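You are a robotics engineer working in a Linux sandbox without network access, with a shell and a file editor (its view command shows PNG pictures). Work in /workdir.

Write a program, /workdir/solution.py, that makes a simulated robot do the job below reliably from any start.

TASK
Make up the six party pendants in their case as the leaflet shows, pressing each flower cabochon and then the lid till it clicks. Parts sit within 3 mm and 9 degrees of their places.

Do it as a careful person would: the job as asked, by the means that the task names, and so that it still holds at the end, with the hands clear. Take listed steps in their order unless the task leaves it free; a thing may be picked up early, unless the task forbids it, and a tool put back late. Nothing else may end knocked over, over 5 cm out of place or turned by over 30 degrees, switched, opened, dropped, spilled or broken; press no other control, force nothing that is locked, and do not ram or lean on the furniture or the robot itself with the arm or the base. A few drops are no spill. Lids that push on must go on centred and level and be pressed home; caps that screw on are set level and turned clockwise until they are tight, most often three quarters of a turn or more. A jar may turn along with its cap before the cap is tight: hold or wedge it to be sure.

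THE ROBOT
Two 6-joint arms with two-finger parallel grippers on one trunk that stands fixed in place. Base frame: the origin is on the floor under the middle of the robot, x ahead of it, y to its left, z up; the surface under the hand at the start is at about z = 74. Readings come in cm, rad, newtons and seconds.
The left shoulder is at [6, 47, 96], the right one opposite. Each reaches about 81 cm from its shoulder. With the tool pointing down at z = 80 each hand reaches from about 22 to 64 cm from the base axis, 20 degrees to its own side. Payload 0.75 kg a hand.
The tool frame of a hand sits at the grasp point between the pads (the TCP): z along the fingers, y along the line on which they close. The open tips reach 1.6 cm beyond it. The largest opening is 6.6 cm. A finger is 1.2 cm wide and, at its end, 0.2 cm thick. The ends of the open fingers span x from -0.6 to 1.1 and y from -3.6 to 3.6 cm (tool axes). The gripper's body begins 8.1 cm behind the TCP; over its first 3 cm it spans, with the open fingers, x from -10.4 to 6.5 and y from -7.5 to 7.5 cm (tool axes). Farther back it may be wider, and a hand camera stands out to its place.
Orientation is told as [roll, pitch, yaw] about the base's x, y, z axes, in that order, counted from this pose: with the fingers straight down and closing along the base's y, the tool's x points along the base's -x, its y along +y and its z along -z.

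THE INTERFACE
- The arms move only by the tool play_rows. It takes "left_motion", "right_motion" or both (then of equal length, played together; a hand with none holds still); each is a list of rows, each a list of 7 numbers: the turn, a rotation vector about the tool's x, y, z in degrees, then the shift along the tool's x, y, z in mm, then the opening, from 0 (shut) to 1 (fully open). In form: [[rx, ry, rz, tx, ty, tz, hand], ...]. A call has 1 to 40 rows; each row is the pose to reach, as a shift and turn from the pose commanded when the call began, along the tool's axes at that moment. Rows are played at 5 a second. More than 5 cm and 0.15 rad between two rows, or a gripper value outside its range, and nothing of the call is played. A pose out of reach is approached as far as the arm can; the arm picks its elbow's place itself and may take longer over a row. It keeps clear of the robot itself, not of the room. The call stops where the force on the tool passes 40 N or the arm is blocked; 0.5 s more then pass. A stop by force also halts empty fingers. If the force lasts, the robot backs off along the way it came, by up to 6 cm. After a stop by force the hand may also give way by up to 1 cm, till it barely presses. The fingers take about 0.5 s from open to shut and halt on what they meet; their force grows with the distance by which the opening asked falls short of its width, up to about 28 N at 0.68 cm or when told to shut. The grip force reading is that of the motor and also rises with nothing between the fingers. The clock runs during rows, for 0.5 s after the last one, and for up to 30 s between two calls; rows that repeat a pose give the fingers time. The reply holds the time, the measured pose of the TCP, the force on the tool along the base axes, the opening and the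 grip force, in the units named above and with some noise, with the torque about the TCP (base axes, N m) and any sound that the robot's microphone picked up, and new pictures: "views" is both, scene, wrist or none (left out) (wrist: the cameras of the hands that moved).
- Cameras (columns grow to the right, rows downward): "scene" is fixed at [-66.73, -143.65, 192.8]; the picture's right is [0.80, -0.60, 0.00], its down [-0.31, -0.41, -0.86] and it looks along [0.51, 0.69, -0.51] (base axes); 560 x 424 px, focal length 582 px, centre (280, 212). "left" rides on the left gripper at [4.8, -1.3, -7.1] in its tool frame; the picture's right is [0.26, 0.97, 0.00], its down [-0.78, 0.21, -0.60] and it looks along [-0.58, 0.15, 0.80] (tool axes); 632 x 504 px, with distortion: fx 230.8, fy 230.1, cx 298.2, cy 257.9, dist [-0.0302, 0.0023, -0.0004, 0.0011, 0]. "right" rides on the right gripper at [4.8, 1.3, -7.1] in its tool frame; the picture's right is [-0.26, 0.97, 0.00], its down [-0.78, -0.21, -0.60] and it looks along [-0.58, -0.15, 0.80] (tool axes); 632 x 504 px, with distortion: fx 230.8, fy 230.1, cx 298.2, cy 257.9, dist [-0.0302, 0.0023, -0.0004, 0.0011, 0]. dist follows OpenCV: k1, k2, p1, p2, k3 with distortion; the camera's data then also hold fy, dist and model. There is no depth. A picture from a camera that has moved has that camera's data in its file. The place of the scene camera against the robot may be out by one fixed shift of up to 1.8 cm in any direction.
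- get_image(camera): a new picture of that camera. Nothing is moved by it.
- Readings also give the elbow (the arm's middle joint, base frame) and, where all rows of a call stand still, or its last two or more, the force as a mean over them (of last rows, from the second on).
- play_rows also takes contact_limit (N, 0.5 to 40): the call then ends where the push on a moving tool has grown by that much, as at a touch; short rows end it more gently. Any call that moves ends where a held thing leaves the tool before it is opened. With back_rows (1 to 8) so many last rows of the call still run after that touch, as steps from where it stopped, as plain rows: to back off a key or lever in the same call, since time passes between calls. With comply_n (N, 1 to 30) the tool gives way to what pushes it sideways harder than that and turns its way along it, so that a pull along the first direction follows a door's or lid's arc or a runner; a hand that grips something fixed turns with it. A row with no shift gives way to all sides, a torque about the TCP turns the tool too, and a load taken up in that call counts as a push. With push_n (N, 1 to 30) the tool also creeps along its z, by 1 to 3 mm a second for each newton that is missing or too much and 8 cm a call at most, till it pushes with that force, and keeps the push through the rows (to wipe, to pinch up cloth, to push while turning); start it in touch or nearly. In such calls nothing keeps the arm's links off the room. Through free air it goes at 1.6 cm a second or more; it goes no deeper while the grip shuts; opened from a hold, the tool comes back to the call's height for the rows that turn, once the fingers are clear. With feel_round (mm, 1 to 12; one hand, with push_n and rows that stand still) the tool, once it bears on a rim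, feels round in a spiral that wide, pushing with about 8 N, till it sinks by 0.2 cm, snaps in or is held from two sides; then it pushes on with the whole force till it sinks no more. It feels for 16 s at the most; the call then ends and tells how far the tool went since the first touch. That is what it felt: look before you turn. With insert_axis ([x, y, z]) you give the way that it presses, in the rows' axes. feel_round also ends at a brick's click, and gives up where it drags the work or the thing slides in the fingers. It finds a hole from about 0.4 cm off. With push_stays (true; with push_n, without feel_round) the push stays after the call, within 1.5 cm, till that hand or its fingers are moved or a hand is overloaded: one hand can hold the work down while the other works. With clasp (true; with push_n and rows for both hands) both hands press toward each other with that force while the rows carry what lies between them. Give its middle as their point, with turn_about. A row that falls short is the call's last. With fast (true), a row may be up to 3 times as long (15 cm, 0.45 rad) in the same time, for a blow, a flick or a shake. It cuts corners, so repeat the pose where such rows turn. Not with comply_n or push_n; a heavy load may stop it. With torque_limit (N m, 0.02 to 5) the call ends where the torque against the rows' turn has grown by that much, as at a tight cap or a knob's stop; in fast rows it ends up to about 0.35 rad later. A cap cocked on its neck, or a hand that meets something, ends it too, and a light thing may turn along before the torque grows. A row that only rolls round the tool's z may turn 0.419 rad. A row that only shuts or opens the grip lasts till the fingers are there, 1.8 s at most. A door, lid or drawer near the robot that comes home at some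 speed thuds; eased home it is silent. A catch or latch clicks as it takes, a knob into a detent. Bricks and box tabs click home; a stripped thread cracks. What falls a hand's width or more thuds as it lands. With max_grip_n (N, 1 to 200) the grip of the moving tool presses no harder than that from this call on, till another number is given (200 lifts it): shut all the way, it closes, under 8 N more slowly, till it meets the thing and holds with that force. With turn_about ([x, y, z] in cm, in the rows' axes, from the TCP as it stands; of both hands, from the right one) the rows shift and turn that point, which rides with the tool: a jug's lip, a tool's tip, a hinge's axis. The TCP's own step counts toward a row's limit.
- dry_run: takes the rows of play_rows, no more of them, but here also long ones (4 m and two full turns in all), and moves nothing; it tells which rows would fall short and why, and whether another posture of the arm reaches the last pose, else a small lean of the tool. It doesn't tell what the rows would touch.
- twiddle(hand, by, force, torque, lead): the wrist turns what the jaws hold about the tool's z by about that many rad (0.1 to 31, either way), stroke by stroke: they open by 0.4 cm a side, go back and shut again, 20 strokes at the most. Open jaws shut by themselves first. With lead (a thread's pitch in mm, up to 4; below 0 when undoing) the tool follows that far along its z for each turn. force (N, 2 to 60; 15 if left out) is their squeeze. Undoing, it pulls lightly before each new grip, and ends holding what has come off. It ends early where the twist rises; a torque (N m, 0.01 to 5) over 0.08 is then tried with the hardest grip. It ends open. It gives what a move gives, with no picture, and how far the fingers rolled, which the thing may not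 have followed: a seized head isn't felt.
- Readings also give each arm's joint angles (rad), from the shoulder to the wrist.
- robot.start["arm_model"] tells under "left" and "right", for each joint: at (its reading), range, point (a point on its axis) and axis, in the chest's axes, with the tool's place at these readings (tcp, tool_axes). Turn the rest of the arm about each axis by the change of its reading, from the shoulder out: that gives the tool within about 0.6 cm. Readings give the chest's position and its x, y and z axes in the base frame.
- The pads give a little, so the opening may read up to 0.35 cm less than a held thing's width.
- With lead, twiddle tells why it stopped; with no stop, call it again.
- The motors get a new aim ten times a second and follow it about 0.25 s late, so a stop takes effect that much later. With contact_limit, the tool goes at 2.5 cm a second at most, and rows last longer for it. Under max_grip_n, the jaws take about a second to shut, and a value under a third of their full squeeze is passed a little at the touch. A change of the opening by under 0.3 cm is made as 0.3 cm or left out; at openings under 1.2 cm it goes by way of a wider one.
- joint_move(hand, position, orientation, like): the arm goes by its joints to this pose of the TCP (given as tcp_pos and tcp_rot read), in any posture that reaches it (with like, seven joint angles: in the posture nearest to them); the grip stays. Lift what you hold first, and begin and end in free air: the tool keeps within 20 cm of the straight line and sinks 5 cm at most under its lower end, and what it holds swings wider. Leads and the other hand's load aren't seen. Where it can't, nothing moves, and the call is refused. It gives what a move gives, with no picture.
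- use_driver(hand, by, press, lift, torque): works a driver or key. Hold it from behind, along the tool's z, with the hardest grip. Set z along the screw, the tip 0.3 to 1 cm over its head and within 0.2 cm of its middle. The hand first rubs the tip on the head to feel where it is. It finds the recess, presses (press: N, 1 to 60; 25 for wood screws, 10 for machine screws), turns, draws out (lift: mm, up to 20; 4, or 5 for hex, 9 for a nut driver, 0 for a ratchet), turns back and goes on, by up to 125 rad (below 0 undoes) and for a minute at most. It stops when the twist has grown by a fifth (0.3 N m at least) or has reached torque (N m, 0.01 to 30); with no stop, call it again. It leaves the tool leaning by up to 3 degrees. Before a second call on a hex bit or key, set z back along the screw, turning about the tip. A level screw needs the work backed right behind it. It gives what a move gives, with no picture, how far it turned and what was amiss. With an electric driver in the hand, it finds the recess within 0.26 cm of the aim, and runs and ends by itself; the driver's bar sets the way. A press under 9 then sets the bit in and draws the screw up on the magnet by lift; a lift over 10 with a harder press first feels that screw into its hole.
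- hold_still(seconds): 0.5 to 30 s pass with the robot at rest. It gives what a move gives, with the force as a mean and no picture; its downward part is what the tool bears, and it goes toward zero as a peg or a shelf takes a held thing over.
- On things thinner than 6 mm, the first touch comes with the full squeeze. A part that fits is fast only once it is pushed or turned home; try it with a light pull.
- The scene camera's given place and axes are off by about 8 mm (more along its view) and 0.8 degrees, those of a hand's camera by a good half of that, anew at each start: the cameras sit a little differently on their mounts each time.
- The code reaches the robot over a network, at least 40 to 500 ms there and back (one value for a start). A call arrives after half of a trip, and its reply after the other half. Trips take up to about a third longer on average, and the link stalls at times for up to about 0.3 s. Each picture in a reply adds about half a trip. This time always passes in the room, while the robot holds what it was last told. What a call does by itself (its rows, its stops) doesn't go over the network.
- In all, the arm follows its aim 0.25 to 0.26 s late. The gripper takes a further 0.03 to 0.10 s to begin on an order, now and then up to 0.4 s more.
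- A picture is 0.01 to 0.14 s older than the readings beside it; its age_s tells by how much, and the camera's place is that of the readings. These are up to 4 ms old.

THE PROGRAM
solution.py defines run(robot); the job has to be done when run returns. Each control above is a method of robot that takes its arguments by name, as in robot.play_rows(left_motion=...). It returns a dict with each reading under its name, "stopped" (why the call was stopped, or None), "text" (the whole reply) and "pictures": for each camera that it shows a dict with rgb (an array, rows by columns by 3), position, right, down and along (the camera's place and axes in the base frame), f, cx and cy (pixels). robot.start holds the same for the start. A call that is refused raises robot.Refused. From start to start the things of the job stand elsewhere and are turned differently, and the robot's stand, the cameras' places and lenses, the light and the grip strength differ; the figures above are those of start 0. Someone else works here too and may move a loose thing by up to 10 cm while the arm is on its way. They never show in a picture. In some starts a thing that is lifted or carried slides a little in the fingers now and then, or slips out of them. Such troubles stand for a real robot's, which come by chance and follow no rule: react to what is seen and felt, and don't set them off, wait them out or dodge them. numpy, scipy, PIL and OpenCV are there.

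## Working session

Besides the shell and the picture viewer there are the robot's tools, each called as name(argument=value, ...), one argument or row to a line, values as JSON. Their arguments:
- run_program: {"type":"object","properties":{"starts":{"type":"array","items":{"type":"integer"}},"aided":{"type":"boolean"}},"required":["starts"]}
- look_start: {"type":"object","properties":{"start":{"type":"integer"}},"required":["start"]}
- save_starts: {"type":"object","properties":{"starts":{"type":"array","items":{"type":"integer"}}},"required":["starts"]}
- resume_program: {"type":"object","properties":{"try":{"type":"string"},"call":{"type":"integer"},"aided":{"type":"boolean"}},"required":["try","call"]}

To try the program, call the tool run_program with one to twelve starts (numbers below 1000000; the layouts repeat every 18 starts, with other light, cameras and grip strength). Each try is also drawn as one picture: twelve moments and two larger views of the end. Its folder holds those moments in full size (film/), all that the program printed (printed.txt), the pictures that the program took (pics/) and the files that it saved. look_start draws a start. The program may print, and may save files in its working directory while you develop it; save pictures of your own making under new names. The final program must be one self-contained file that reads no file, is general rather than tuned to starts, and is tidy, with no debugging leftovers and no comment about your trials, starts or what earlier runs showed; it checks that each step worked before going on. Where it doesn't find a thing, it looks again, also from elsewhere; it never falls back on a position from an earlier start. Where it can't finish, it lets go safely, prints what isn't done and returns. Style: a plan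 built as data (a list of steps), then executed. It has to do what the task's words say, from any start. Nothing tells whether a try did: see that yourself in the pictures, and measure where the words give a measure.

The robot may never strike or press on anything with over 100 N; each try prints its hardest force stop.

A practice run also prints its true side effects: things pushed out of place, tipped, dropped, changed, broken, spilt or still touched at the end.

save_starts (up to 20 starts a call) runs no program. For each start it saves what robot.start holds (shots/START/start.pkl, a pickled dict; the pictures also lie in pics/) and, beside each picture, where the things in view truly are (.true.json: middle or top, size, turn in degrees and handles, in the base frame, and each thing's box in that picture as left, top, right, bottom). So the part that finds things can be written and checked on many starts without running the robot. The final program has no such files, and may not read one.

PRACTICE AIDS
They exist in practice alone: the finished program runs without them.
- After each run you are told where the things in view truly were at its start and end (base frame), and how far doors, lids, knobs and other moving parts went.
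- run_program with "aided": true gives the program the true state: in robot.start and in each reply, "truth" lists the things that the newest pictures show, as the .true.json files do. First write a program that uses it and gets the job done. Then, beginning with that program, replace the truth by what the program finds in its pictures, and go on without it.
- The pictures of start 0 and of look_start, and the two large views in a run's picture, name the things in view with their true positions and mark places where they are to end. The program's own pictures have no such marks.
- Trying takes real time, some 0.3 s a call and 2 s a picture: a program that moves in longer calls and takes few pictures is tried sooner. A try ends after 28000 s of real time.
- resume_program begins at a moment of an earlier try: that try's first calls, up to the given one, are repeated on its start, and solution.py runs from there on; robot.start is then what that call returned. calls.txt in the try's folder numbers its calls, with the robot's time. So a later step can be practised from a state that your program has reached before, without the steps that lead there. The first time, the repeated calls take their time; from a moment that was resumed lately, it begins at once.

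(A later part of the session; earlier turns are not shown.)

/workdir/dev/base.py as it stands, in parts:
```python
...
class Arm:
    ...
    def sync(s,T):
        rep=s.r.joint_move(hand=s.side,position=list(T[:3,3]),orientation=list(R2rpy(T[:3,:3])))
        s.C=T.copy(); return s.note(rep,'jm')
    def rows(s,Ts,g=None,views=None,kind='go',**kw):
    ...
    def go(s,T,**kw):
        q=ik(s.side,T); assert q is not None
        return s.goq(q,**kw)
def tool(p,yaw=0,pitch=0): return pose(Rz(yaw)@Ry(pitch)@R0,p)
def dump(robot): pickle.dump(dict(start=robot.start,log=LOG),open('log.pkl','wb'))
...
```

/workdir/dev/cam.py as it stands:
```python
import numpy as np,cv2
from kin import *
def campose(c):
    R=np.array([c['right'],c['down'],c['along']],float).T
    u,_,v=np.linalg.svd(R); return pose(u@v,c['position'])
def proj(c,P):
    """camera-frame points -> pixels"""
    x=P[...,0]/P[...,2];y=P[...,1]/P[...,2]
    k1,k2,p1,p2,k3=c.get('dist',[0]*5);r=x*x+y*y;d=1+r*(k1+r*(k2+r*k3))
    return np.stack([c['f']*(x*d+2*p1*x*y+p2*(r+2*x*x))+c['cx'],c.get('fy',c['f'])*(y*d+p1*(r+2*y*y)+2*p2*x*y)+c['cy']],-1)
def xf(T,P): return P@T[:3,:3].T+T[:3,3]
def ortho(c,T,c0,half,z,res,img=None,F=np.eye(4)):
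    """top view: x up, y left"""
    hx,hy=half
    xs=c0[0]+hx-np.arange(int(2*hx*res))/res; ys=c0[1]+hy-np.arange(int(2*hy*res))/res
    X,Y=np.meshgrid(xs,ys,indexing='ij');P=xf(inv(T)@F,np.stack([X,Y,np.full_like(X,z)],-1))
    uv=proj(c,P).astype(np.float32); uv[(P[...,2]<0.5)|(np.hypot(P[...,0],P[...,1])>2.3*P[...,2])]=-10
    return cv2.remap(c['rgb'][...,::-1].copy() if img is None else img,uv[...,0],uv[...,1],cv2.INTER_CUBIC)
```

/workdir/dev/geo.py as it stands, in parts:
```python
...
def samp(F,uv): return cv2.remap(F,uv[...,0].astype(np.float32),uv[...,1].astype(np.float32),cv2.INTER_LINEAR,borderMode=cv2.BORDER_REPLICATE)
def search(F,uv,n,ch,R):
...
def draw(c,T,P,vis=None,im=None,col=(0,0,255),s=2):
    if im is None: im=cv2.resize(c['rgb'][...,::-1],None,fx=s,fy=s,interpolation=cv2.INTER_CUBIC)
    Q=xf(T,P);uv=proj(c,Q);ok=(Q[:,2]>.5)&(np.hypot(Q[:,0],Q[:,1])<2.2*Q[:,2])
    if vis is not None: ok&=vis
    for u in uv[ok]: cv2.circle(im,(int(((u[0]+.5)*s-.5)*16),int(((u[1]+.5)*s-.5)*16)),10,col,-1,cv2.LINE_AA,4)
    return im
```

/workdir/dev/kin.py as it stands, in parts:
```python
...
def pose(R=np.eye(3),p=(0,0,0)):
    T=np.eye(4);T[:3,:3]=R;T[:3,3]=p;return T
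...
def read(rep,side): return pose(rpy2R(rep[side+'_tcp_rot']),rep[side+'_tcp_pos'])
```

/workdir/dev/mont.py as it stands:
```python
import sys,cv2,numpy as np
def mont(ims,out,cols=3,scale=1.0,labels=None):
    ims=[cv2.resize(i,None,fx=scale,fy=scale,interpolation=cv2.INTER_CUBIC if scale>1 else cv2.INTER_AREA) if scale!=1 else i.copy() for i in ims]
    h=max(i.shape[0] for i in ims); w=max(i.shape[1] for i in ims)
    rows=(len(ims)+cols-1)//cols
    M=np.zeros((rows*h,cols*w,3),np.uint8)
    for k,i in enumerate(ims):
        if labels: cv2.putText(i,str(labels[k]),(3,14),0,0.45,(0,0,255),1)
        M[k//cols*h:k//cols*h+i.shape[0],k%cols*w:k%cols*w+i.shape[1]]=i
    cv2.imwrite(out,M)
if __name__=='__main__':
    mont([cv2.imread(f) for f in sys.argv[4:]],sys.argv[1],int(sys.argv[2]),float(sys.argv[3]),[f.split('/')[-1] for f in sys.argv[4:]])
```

View /workdir/pics/a.png

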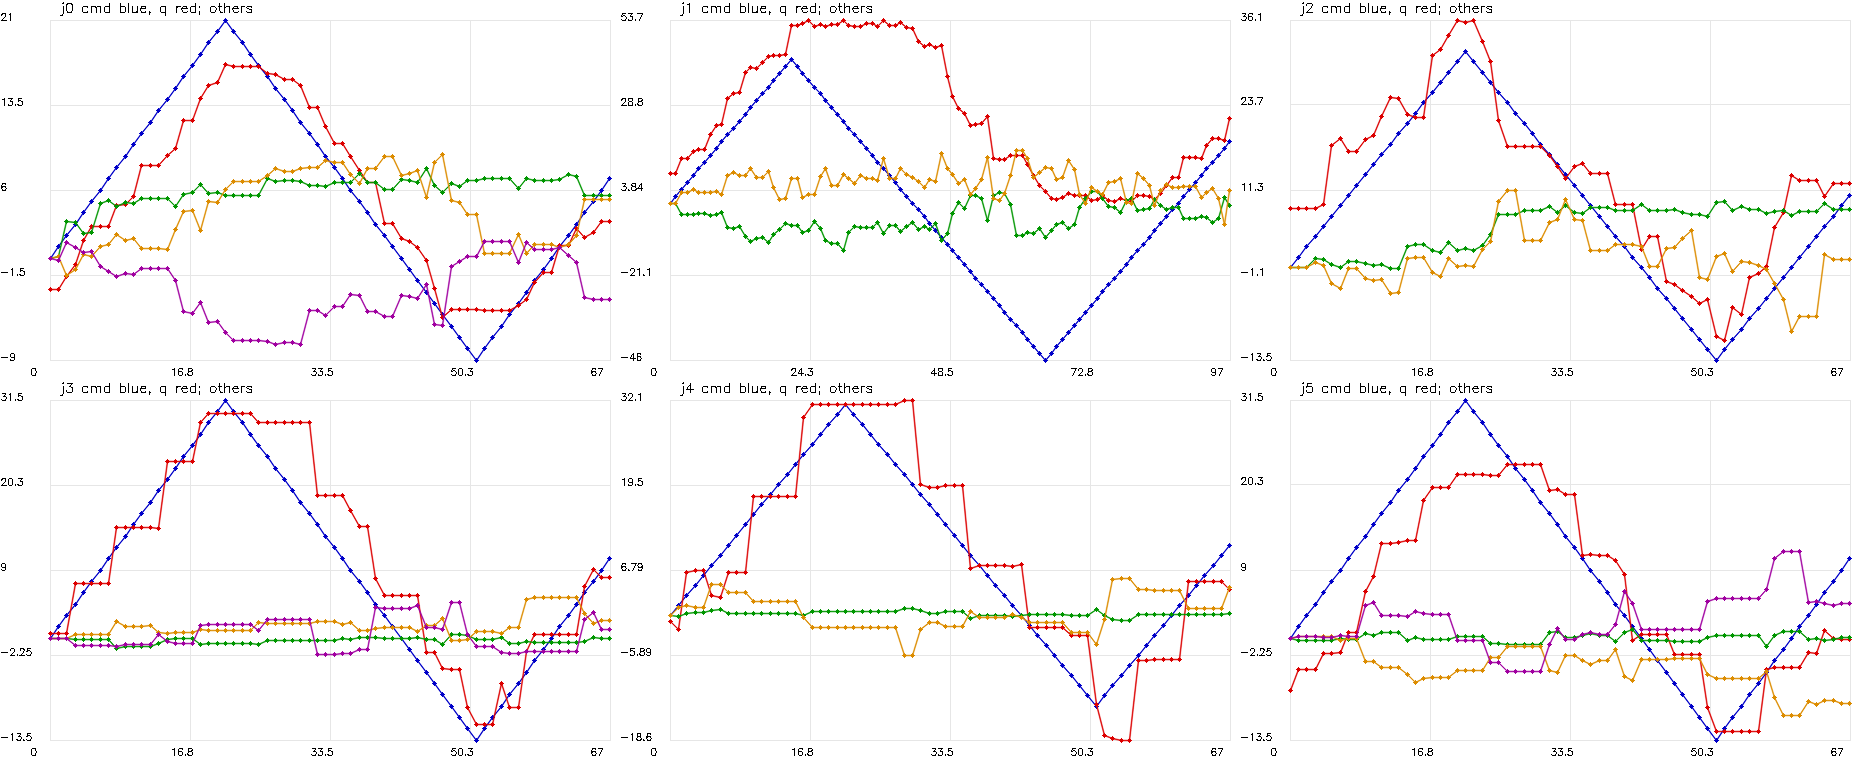

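```bash
cd /workdir; cat > dev/g1.py <<'E'
import pickle,sys
sys.path.insert(0,'dev')
from geo import *
from mont import mont
from scipy.optimize import least_squares
np.set_printoptions(precision=3,suppress=True,linewidth=170)
groups=[]
for run in ['005_start2','005_start6']:
    L=pickle.load(open(f'runs/{run}/log.pkl','rb'))['log']
    for side in ['left','right']:
        F=[e for e in L if e['kind']=='finger' and e['side']==side][:4]
        groups.append(dict(side=side,n=run,X=inv(read(F[0]['rep'],side))@campose(F[0]['rep']['pictures'][side]),pics=[(e['rep']['pictures'][side],e['rep'][side+'_gripper_width']) for e in F]))
for s in range(18):
    d=pickle.load(open(f'shots/{s}/start.pkl','rb'))
    for side in ['left','right']:
        groups.append(dict(side=side,n=s,X=inv(read(d,side))@campose(d['pictures'][side]),pics=[(d['pictures'][side],d[side+'_gripper_width'])]))
# model: tip inner -x, tip inner +x, far inner, outer near, outer far
M=np.array([-.6,0,.6,0,-.6,0,.6,.15,1.9,.9]) 
def lines(M):
    a=np.array([M[0],M[1],1.6]);b=np.array([M[2],M[3],1.6]);c=np.array([M[4],M[5],-3]);d=np.array([M[6],M[7],1.6]);e=np.array([M[8],M[9],-1.2])
    return [(c,a,np.linspace(.1,.96,14)),(a,b,np.linspace(.15,.85,8)),(d,e,np.linspace(.05,.9,14))]
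def model(M,w):
    P=[];D=[]
    for s in(1,-1):
        for p,q,t in lines(M):
            P.append((p+(q-p)*t[:,None]+[0,w/2,0])*[1,s,1]);D.append(np.tile((q-p)*[1,s,1]*s,(len(t),1)))
    return np.vstack(P),np.vstack(D)
def geom(c,T,P,D):
    uv=proj(c,xf(T,P));d=proj(c,xf(T,P+D*.001))-uv;n=np.stack([d[:,1],-d[:,0]],-1);return uv,n/np.linalg.norm(n,axis=1,keepdims=True)
def Tof(g,x): return inv(pose(ex(x[3:]),x[:3])@pose(p=g['X'][:3,3])@pose(g['X'][:3,:3])) if 0 else inv(pose(ex(x[3:])@g['X'][:3,:3],g['X'][:3,3]+x[:3]))
for g in groups:
    g['F']=[cv2.GaussianBlur(np.sqrt(c['rgb'].astype(np.float32).max(2))*16,(0,0),.6) for c,w in g['pics']]
    g['x']=np.zeros(6)
    # coarse
    best=-1e9
    a=np.arange(-1.2,1.21,.12);S=np.stack(np.meshgrid(a,a,a),-1).reshape(-1,3);sc=0
    for (c,w),f in zip(g['pics'],g['F']):
        P,D=model(M,w);uv,n=geom(c,inv(g['X']),P,D);U=proj(c,xf(inv(g['X']),P[None]-S[:,None]))
        sc=sc+np.clip(samp(f,U+3*n)-samp(f,U-3*n),-20,40).sum(1)
    g['x'][:3]=S[np.argmax(sc-(S**2).sum(1)*100)]
for R in (10,8,6,4,3,2,2):
    for g in groups:
        g['obs']=[]
        for (c,w),f in zip(g['pics'],g['F']):
            P,D=model(M,w);uv,n=geom(c,Tof(g,g['x']),P,D);d,s=search([f],uv,n,np.zeros(len(P),int),R);ok=s>8
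            g['obs'].append((ok,uv+n*d[:,None],n))
    def rg(g,x,M):
        return np.concatenate([((proj(c,xf(Tof(g,x),model(M,w)[0]))-m)*n).sum(1)[ok]/.3 for (c,w),(ok,m,n) in zip(g['pics'],g['obs'])]+[x/[.4,.4,.4,.007,.007,.007]])
    for it in range(3):
        n=len(groups);H=np.zeros((10+6*n,)*2);b=np.zeros(10+6*n);allr=[]
        for k,g in enumerate(groups):
            z=np.r_[M,g['x']];f=lambda z:rg(g,z[10:],z[:10]);r=f(z);J=np.stack([(f(z+e*1e-5)-r)/1e-5 for e in np.eye(16)],1)
            w=1/(1+(r*.3/(R*.25))**2);w[-6:]=1;i=np.r_[0:10,10+6*k:16+6*k];H[np.ix_(i,i)]+=J.T@(J*w[:,None]);b[i]+=J.T@(w*r);allr.append(r[:-6]*.3)
        pr=np.array([.1,.1,.1,.1,1,.5,.2,.2,1,1]);H[range(10),range(10)]+=1/pr**2;b[:10]+=(M-[-.6,0,.6,0,-.6,0,.6,.15,1.9,.9])/pr**2
        d=-np.linalg.solve(H,b);M=M+d[:10]
        for k,g in enumerate(groups): g['x']=g['x']+d[10+6*k:16+6*k]
    print(R,M,np.median(abs(np.concatenate(allr))))
X=np.array([g['x'] for g in groups]);print(X[:4]);print([ (X[k::2].mean(0),X[k::2].std(0)) for k in(0,1)]);print([int(sum(o[0].sum() for o in g['obs'])) for g in groups])
ims=[]
for g in groups[:12]:
    c,w=g['pics'][0];im=cv2.resize((255*(c['rgb'][...,::-1]/255.)**.5).astype(np.uint8),None,fx=2,fy=2);ims.append(draw(c,Tof(g,g['x']),model(M,w)[0],im=im)[300:800,200:1100])
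mont(ims,'pics/a.png',3,.7)
pickle.dump((M,[dict(n=g['n'],side=g['side'],X=g['X'],T=Tof(g,g['x']),pics=g['pics']) for g in groups]),open('dev/fing.pkl','wb'))
E
time python3 dev/g1.py
```

```text
10 [ 0.241  0.045 -1.575 -0.049 -0.917  0.351  1.366 -0.082  2.137  1.703] 0.39833469948406247
8 [-0.221  0.019  0.524  0.151 -1.803  0.452  0.789  0.342  1.368  1.393] 0.27300463200123054
6 [-0.353  0.005  1.162  0.148 -1.998  0.453  0.62   0.236  1.197  1.391] 0.11219151264078327
4 [-0.219 -0.004  0.659 -0.038 -1.878  0.455  0.734  0.229  1.312  1.386] 0.10157937568034317
3 [-0.218 -0.001  0.63   0.004 -1.867  0.452  0.743  0.228  1.321  1.384] 0.08719245717424581
2 [-0.216 -0.003  0.612  0.001 -1.865  0.451  0.745  0.225  1.321  1.388] 0.08305289072253907
2 [-0.219 -0.003  0.615  0.001 -1.872  0.452  0.743  0.222  1.317  1.389] 0.08228062342402936
[[ 0.389 -0.286 -0.474 -0.002  0.005  0.003]
 [-0.251 -0.235  0.021  0.001 -0.002  0.001]
 [ 0.095 -0.181 -0.792 -0.    -0.009  0.002]
 [-0.615 -0.019  0.3   -0.004 -0.005  0.005]]
[(array([-0.054, -0.153, -0.115, -0.003,  0.001, -0.004]), array([0.407, 0.224, 0.597, 0.004, 0.006, 0.009])), (array([-0.277,  0.025,  0.012,  0.002, -0.001,  0.007]), array([0.322, 0.247, 0.351, 0.006, 0.005, 0.012]))]
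[280, 288, 287, 288, 72, 72, 71, 71, 72, 70, 72, 69, 72, 69, 71, 68, 71, 69, 72, 71, 72, 60, 57, 70, 70, 72, 70, 70, 55, 69, 62, 72, 72, 58, 71, 60, 71, 72, 72, 72]
real	0m7.325s
user	0m7.109s
sys	0m0.510s
```

View /workdir/pics/a.png

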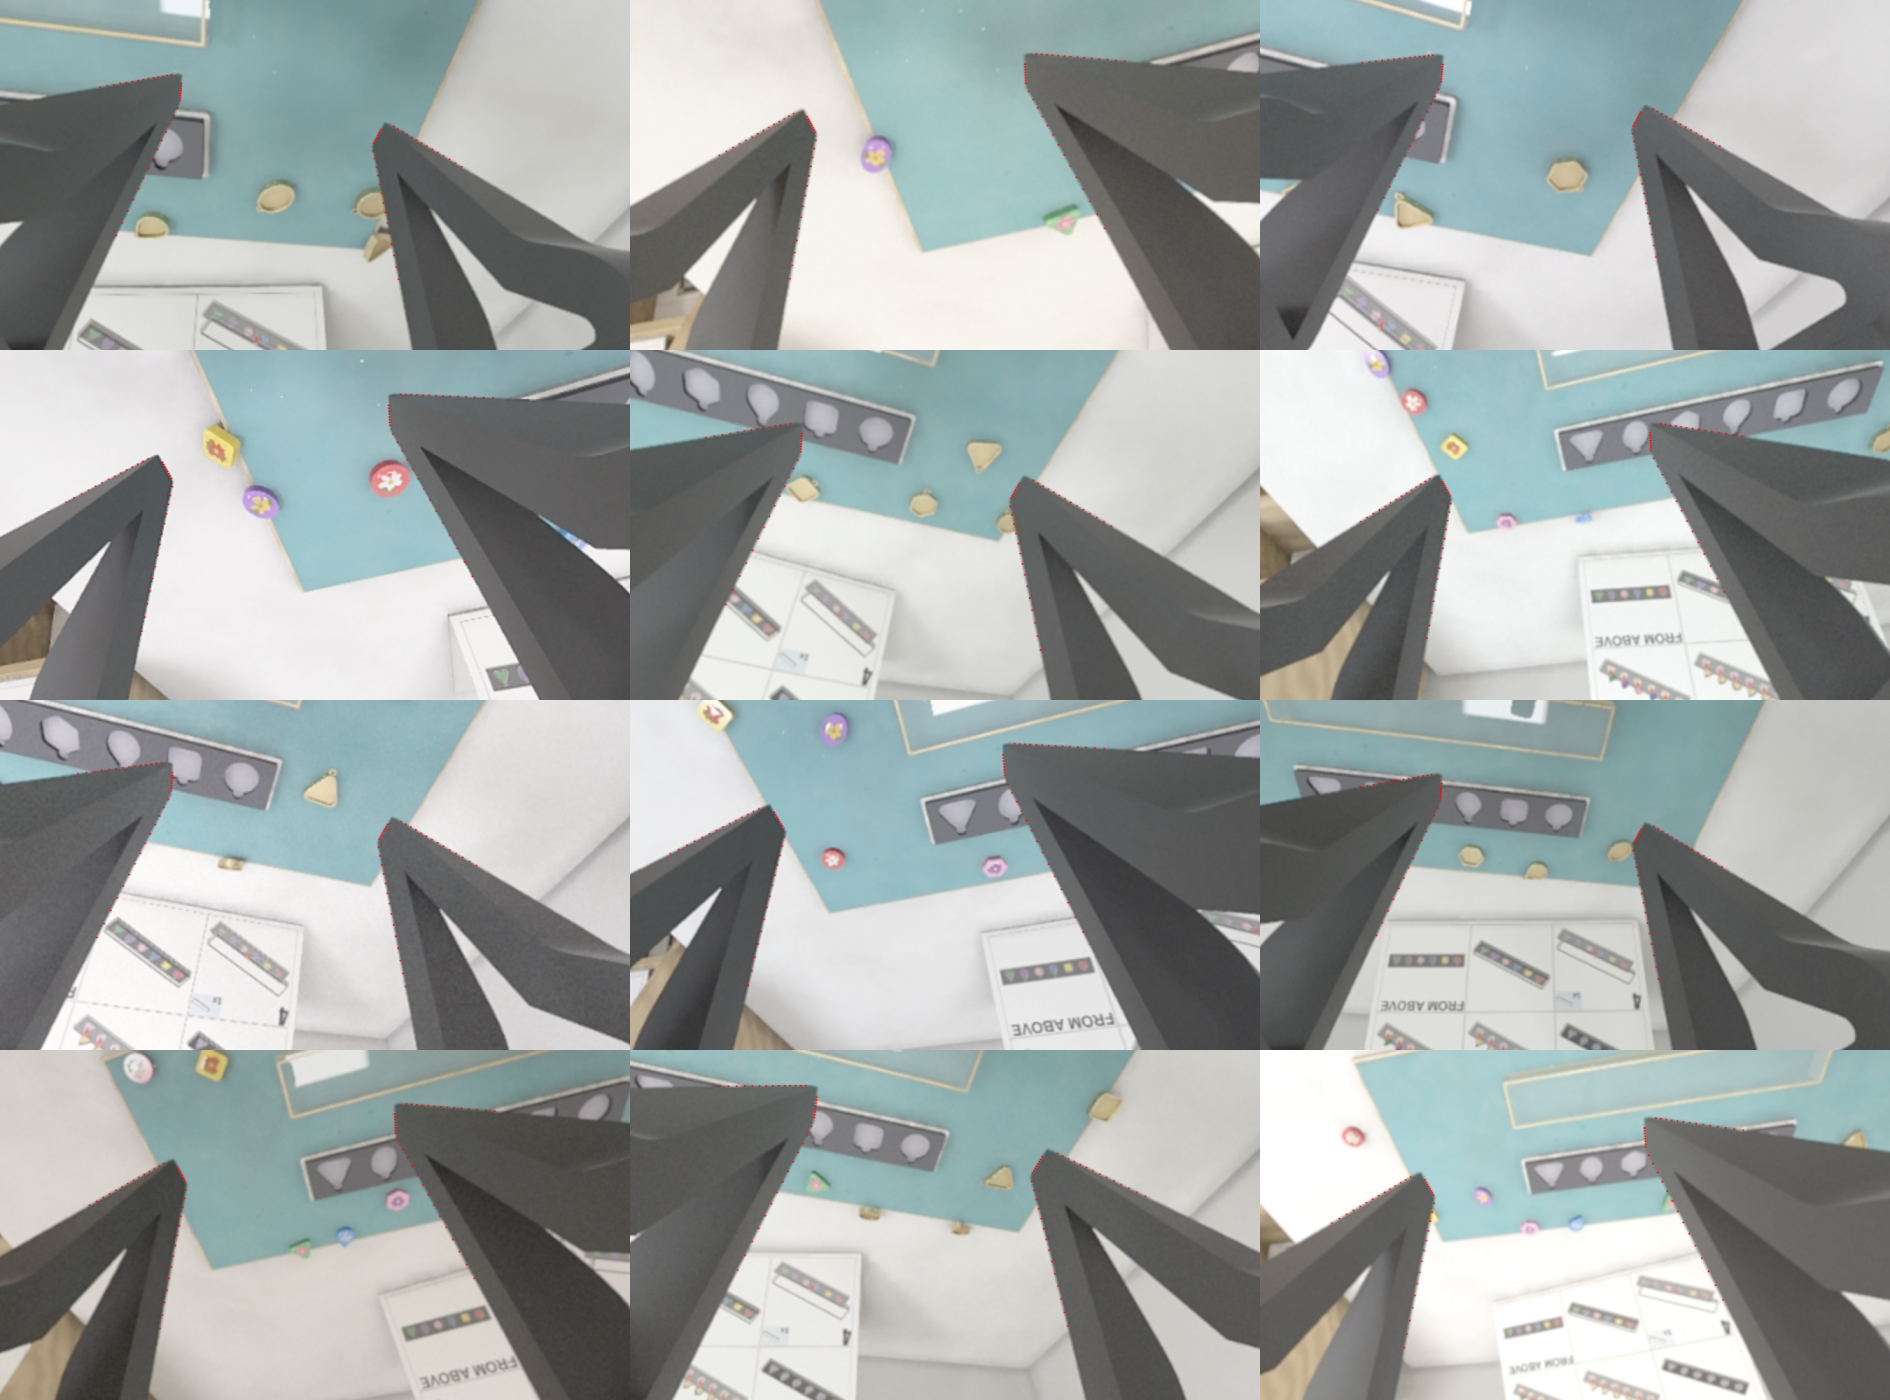

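```bash
cd /workdir; cat > dev/g2.py <<'E'
import pickle,sys
sys.path.insert(0,'dev')
from geo import *
from mont import mont
M,gs=pickle.load(open('dev/fing.pkl','rb'))
O=np.array([.198,0,1.6])
A=np.array([[-.417,0,0],[.417,0,0],[.545,.222,0],[-.417,.222,0],[-2.07,.452,-4.6],[1.12,1.39,-2.8],[1.12,.3,-2.8],[-2.07,2.2,-4.6]])
B=np.array([[1.15,.3,-3.],[1.15,1.7,-3.],[1.9,.4,-3.9],[1.9,2.4,-3.9],[2.5,.4,-5],[2.5,2.6,-5],[2.5,.4,-7.5],[2.5,3.2,-7.5],[-2.9,.5,-6.8],[-2.07,.45,-4.6],[-2.9,3,-6.8],[-1,.5,-9.5]])
ims=[]
for g in gs[:3]:
  for c,w in g['pics'][::1][:3]:
    im=(255*(c['rgb'][...,::-1]/255.)**.5).astype(np.uint8).copy()
    for s in(1,-1):
        for H in(A,B):
            uv=proj(c,xf(g['T'],(H+[0,w/2,0])*[1,s,1]+O));cv2.polylines(im,[cv2.convexHull(uv.astype(np.int32))],True,(0,0,255))
    ims.append(im[130:])
mont(ims,'pics/a.png',3,1)
E
time python3 dev/g2.py; python3 -c "
import pickle;G=pickle.load(open('dev/G.pkl','rb'));print({k:round(float(v)*1.003,3) for k,v in G.items()})"
```

```text
{'ro_r': 1.354, 'sq_h': 1.258, 'sq_r': 0.449, 'td_l': 1.521, 'td_r': 1.183, 'td_t': 0.254, 'hx_h': 1.297, 'hx_r': 0.305, 'ov_a': 1.52, 'ov_b': 1.124, 'tr_l': 1.413, 'tr_w': 1.563, 'tr_r': 0.426, 'rec': 0.343, 'notch_r': 0.491, 'notch_x': 0.46, 'ins_x': 2.593, 'ins_y': 17.14, 'ins_z': 1.386, 'flo_z': 0.871, 'base_z': 0.667, 'base_x': 2.959, 'base_y': 17.552, 'base_b': 0.0, 'brd_x': 14.624, 'brd_y': 33.681, 'brd_c': -3.518, 'y0': 13.999, 'y1': 8.399, 'y2': 2.799, 'y3': -2.801, 'y4': -8.399, 'y5': -13.995, 'x0': -0.29, 'x1': -0.294, 'x2': -0.292, 'x3': -0.291, 'x4': -0.291, 'x5': -0.295, 'd': 0.421, 'b0': -0.037, 'b1': 0.433}
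real	0m0.674s
user	0m0.715s
sys	0m0.105s
```

View /workdir/pics/a.png

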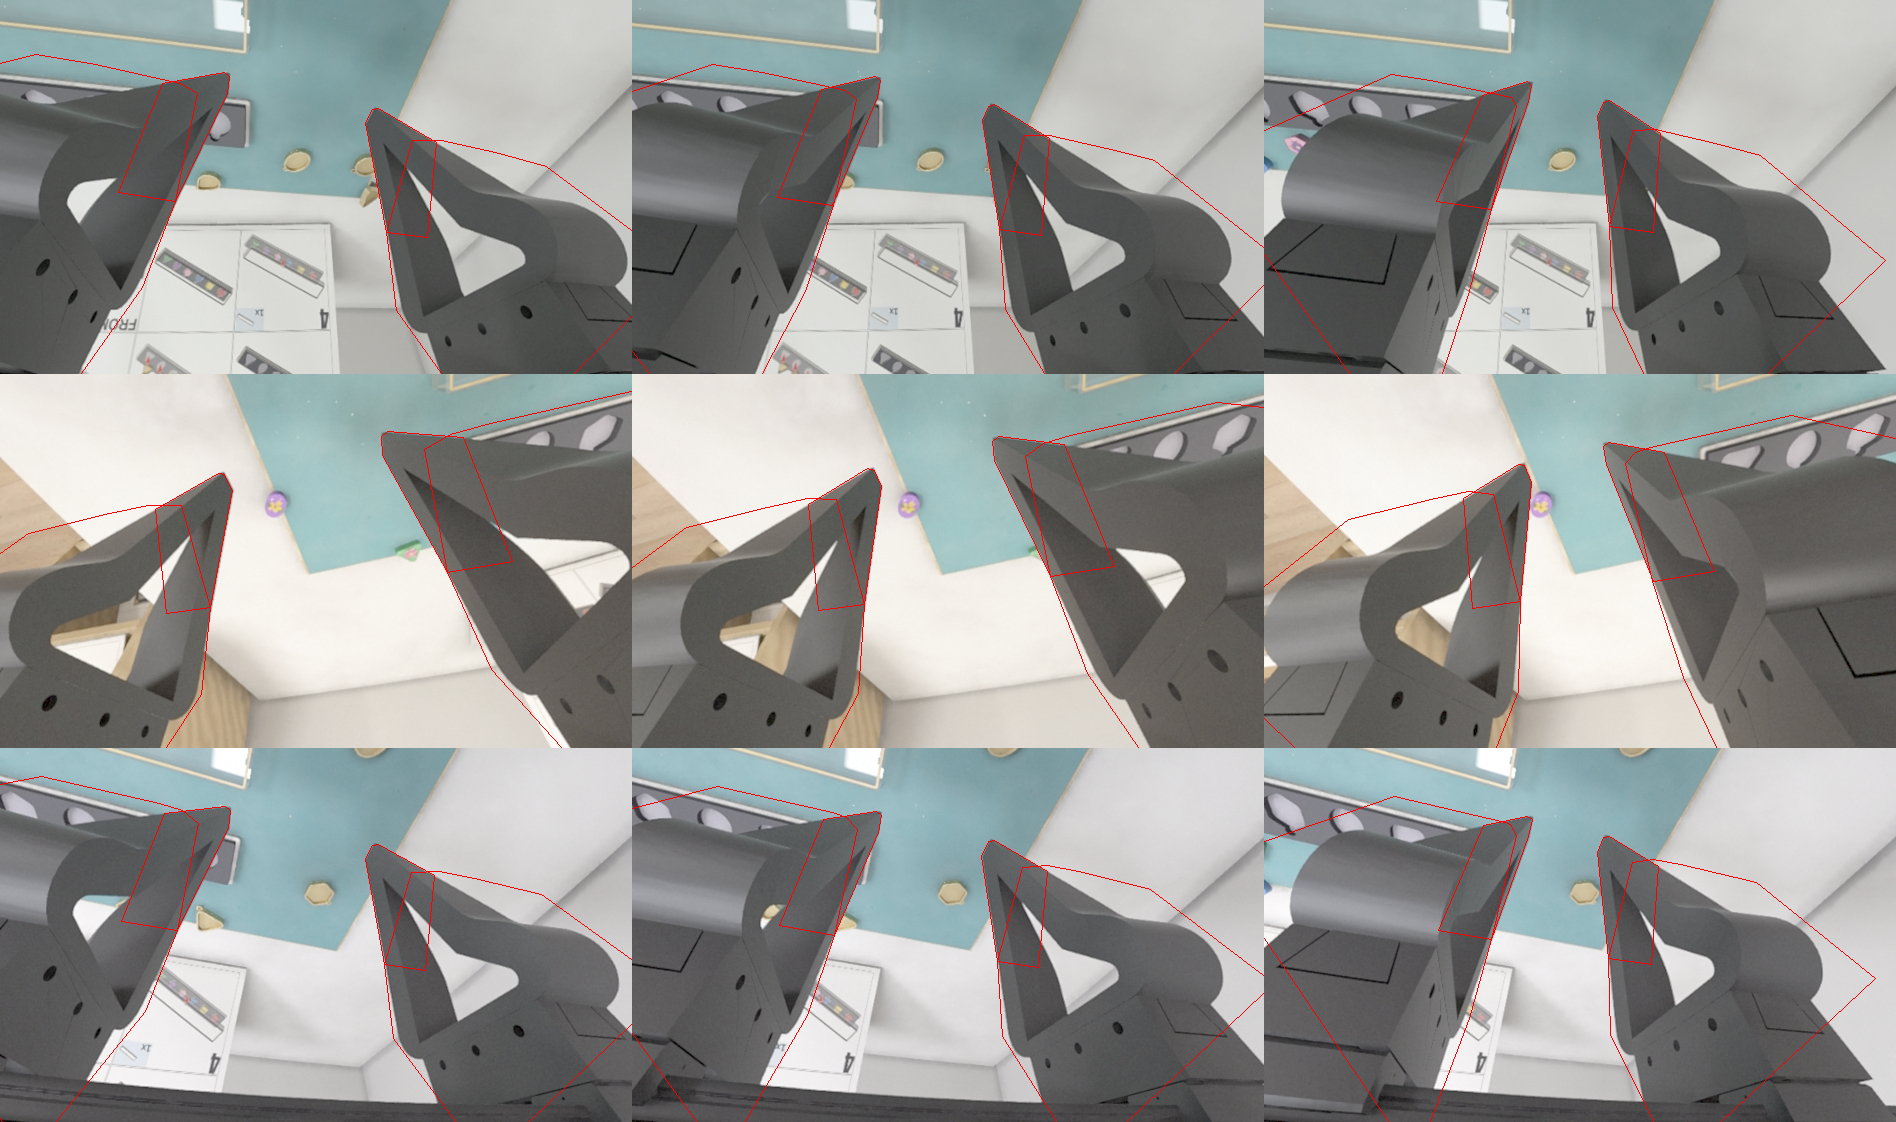

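```bash
cd /workdir; cat > solution.py <<'E'
import sys
sys.path.insert(0,'/workdir/dev')
from base import *
def th(rep,n):
    return [(t['centre'],t['yaw']) for t in rep.get('truth',[]) if n in t['name']]
def run(robot):
    L=Arm(robot,'left');R=Arm(robot,'right')
    R.sync(tool([30,-40,100]))
    L.sync(tool([47,26,88],0))
    L.rows([L.C]*3,g=0)
    L.go(tool([47,26,80]))
    for z in np.arange(79.5,75.4,-.5):
        r=L.rows([tool([47,26,z])]*2); print(z,r['left_tcp_pos'],r['left_force'])
    zz=L.T[2,3]
    for y in np.arange(25,17,-1.):
        r=L.rows([tool([47,y,zz+.2])]*2,views='scene'); print(y,r['left_tcp_pos'],r['left_force'],th(r,'long'),th(r,'board'))
        if r['stopped']: break
E
```

```text
(no output)
```

run_program(
  starts=[2],
  aided=true,
)

```text
start 2: the program ran to its end; ended at 32 s after 21 calls; force stops 0; side effects: pp case is still touched; picture: runs/008_start2/film.png
truly, at the start (base frame, cm): round pendant setting middle [51.5, 35.9, 75.5], turned -139.0 degrees; square pendant setting middle [28.9, 11.9, 75.5], turned 122.0 degrees; teardrop pendant setting middle [56.8, 16.2, 75.5], turned -136.0 degrees; hexagon pendant setting middle [55.0, 7.0, 75.5], turned -122.0 degrees; oval pendant setting middle [51.7, 27.1, 75.5], turned -125.0 degrees; triangle pendant setting middle [57.2, 39.1, 75.0], turned 3.0 degrees; red flower cabochon middle [30.4, -26.3, 75.7], turned -175.0 degrees; yellow flower cabochon middle [32.0, -19.4, 75.7], turned 139.0 degrees; blue flower cabochon middle [57.0, -10.3, 75.7], turned -105.0 degrees; pink flower cabochon middle [52.8, -3.2, 75.7], turned -99.0 degrees; purple flower cabochon middle [45.6, -29.9, 75.7], turned 55.0 degrees; green flower cabochon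 middle [57.6, -16.2, 75.7], turned -77.0 degrees; clear pendant case lid middle [36.0, 4.0, 76.2], turned -90.0 degrees; teal project board middle [43.5, 4.0, 74.5], turned -90.0 degrees; long pendant case middle [47.0, 4.0, 75.8], turned -90.0 degrees
truly, at the end (base frame, cm): square pendant setting middle [28.9, 11.9, 75.5], turned 122.0 degrees; teardrop pendant setting middle [56.8, 16.1, 75.5], turned -136.0 degrees; hexagon pendant setting middle [55.1, 7.0, 75.5], turned -122.0 degrees; oval pendant setting middle [51.8, 27.1, 75.5], turned -125.0 degrees; triangle pendant setting middle [57.2, 39.1, 75.0], turned 3.0 degrees; red flower cabochon middle [30.4, -26.3, 75.7], turned -175.0 degrees; yellow flower cabochon middle [32.0, -19.4, 75.7], turned 139.0 degrees; blue flower cabochon middle [57.0, -10.4, 75.7], turned -105.0 degrees; pink flower cabochon middle [52.8, -3.2, 75.7], turned -99.0 degrees; purple flower cabochon middle [45.6, -29.9, 75.7], turned 55.0 degrees; green flower cabochon middle [57.6, -16.2, 75.7], turned -77.0 degrees; clear pendant case lid middle [36.0, 4.0, 76.2], turned -90.0 degrees; teal project board middle [43.5, 4.0, 74.5], turned -90.0 degrees; long pendant case middle [47.0, 1.5, 75.8], turned -90.0 degrees; pendant set leaflet middle [77.9, 15.1, 87.3], turned -83.0 degrees
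79.5 [47.0, 26.13, 79.29] [-0.6, 0.4, 5.3]
79.0 [47.06, 26.12, 78.87] [3.8, -1.8, 5.7]
78.5 [47.0, 26.17, 78.33] [3.6, -1.8, 5.1]
78.0 [46.97, 26.15, 78.02] [4.2, -1.1, 5.0]
77.5 [46.9, 26.2, 77.41] [0.2, -0.1, 5.8]
77.0 [46.96, 26.18, 76.84] [4.7, -1.8, 5.2]
76.5 [46.97, 26.14, 76.68] [-1.1, 1.0, 13.4]
76.0 [46.99, 26.14, 76.66] [-1.1, 1.5, 20.8]
75.5 [47.0, 26.14, 76.64] [-3.2, 2.1, 26.3]
25.0 [46.98, 26.09, 76.7] [-13.2, 13.5, 9.4] [([47.0, 4.0, 75.8], -90.0)] [([43.5, 4.0, 74.5], -90.0)]
24.0 [47.05, 25.38, 76.7] [-14.2, 15.7, 11.5] [([47.0, 4.0, 75.8], -90.0)] [([43.5, 4.0, 74.5], -90.0)]
23.0 [47.07, 24.38, 76.72] [-13.9, 14.6, 10.9] [([47.0, 4.0, 75.8], -90.0)] [([43.5, 4.0, 74.5], -90.0)]
22.0 [47.07, 23.2, 76.72] [-12.9, 12.9, 10.1] [([47.0, 4.0, 75.8], -90.0)] [([43.5, 4.0, 74.5], -90.0)]
21.0 [47.12, 22.19, 76.71] [-14.4, 15.1, 10.0] [([47.0, 4.0, 75.8], -90.0)] [([43.5, 4.0, 74.5], -90.0)]
20.0 [47.22, 21.07, 76.77] [-12.9, 14.5, 10.4] [([47.0, 3.3, 75.8], -90.0)] [([43.5, 4.0, 74.5], -90.0)]
19.0 [47.23, 20.13, 76.75] [-14.5, 15.5, 9.8] [([47.0, 2.4, 75.8], -90.0)] [([43.5, 4.0, 74.5], -90.0)]
18.0 [47.22, 19.22, 76.74] [-14.4, 15.6, 9.5] [([47.0, 1.5, 75.8], -90.0)] [([43.5, 4.0, 74.5], -90.0)]
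```

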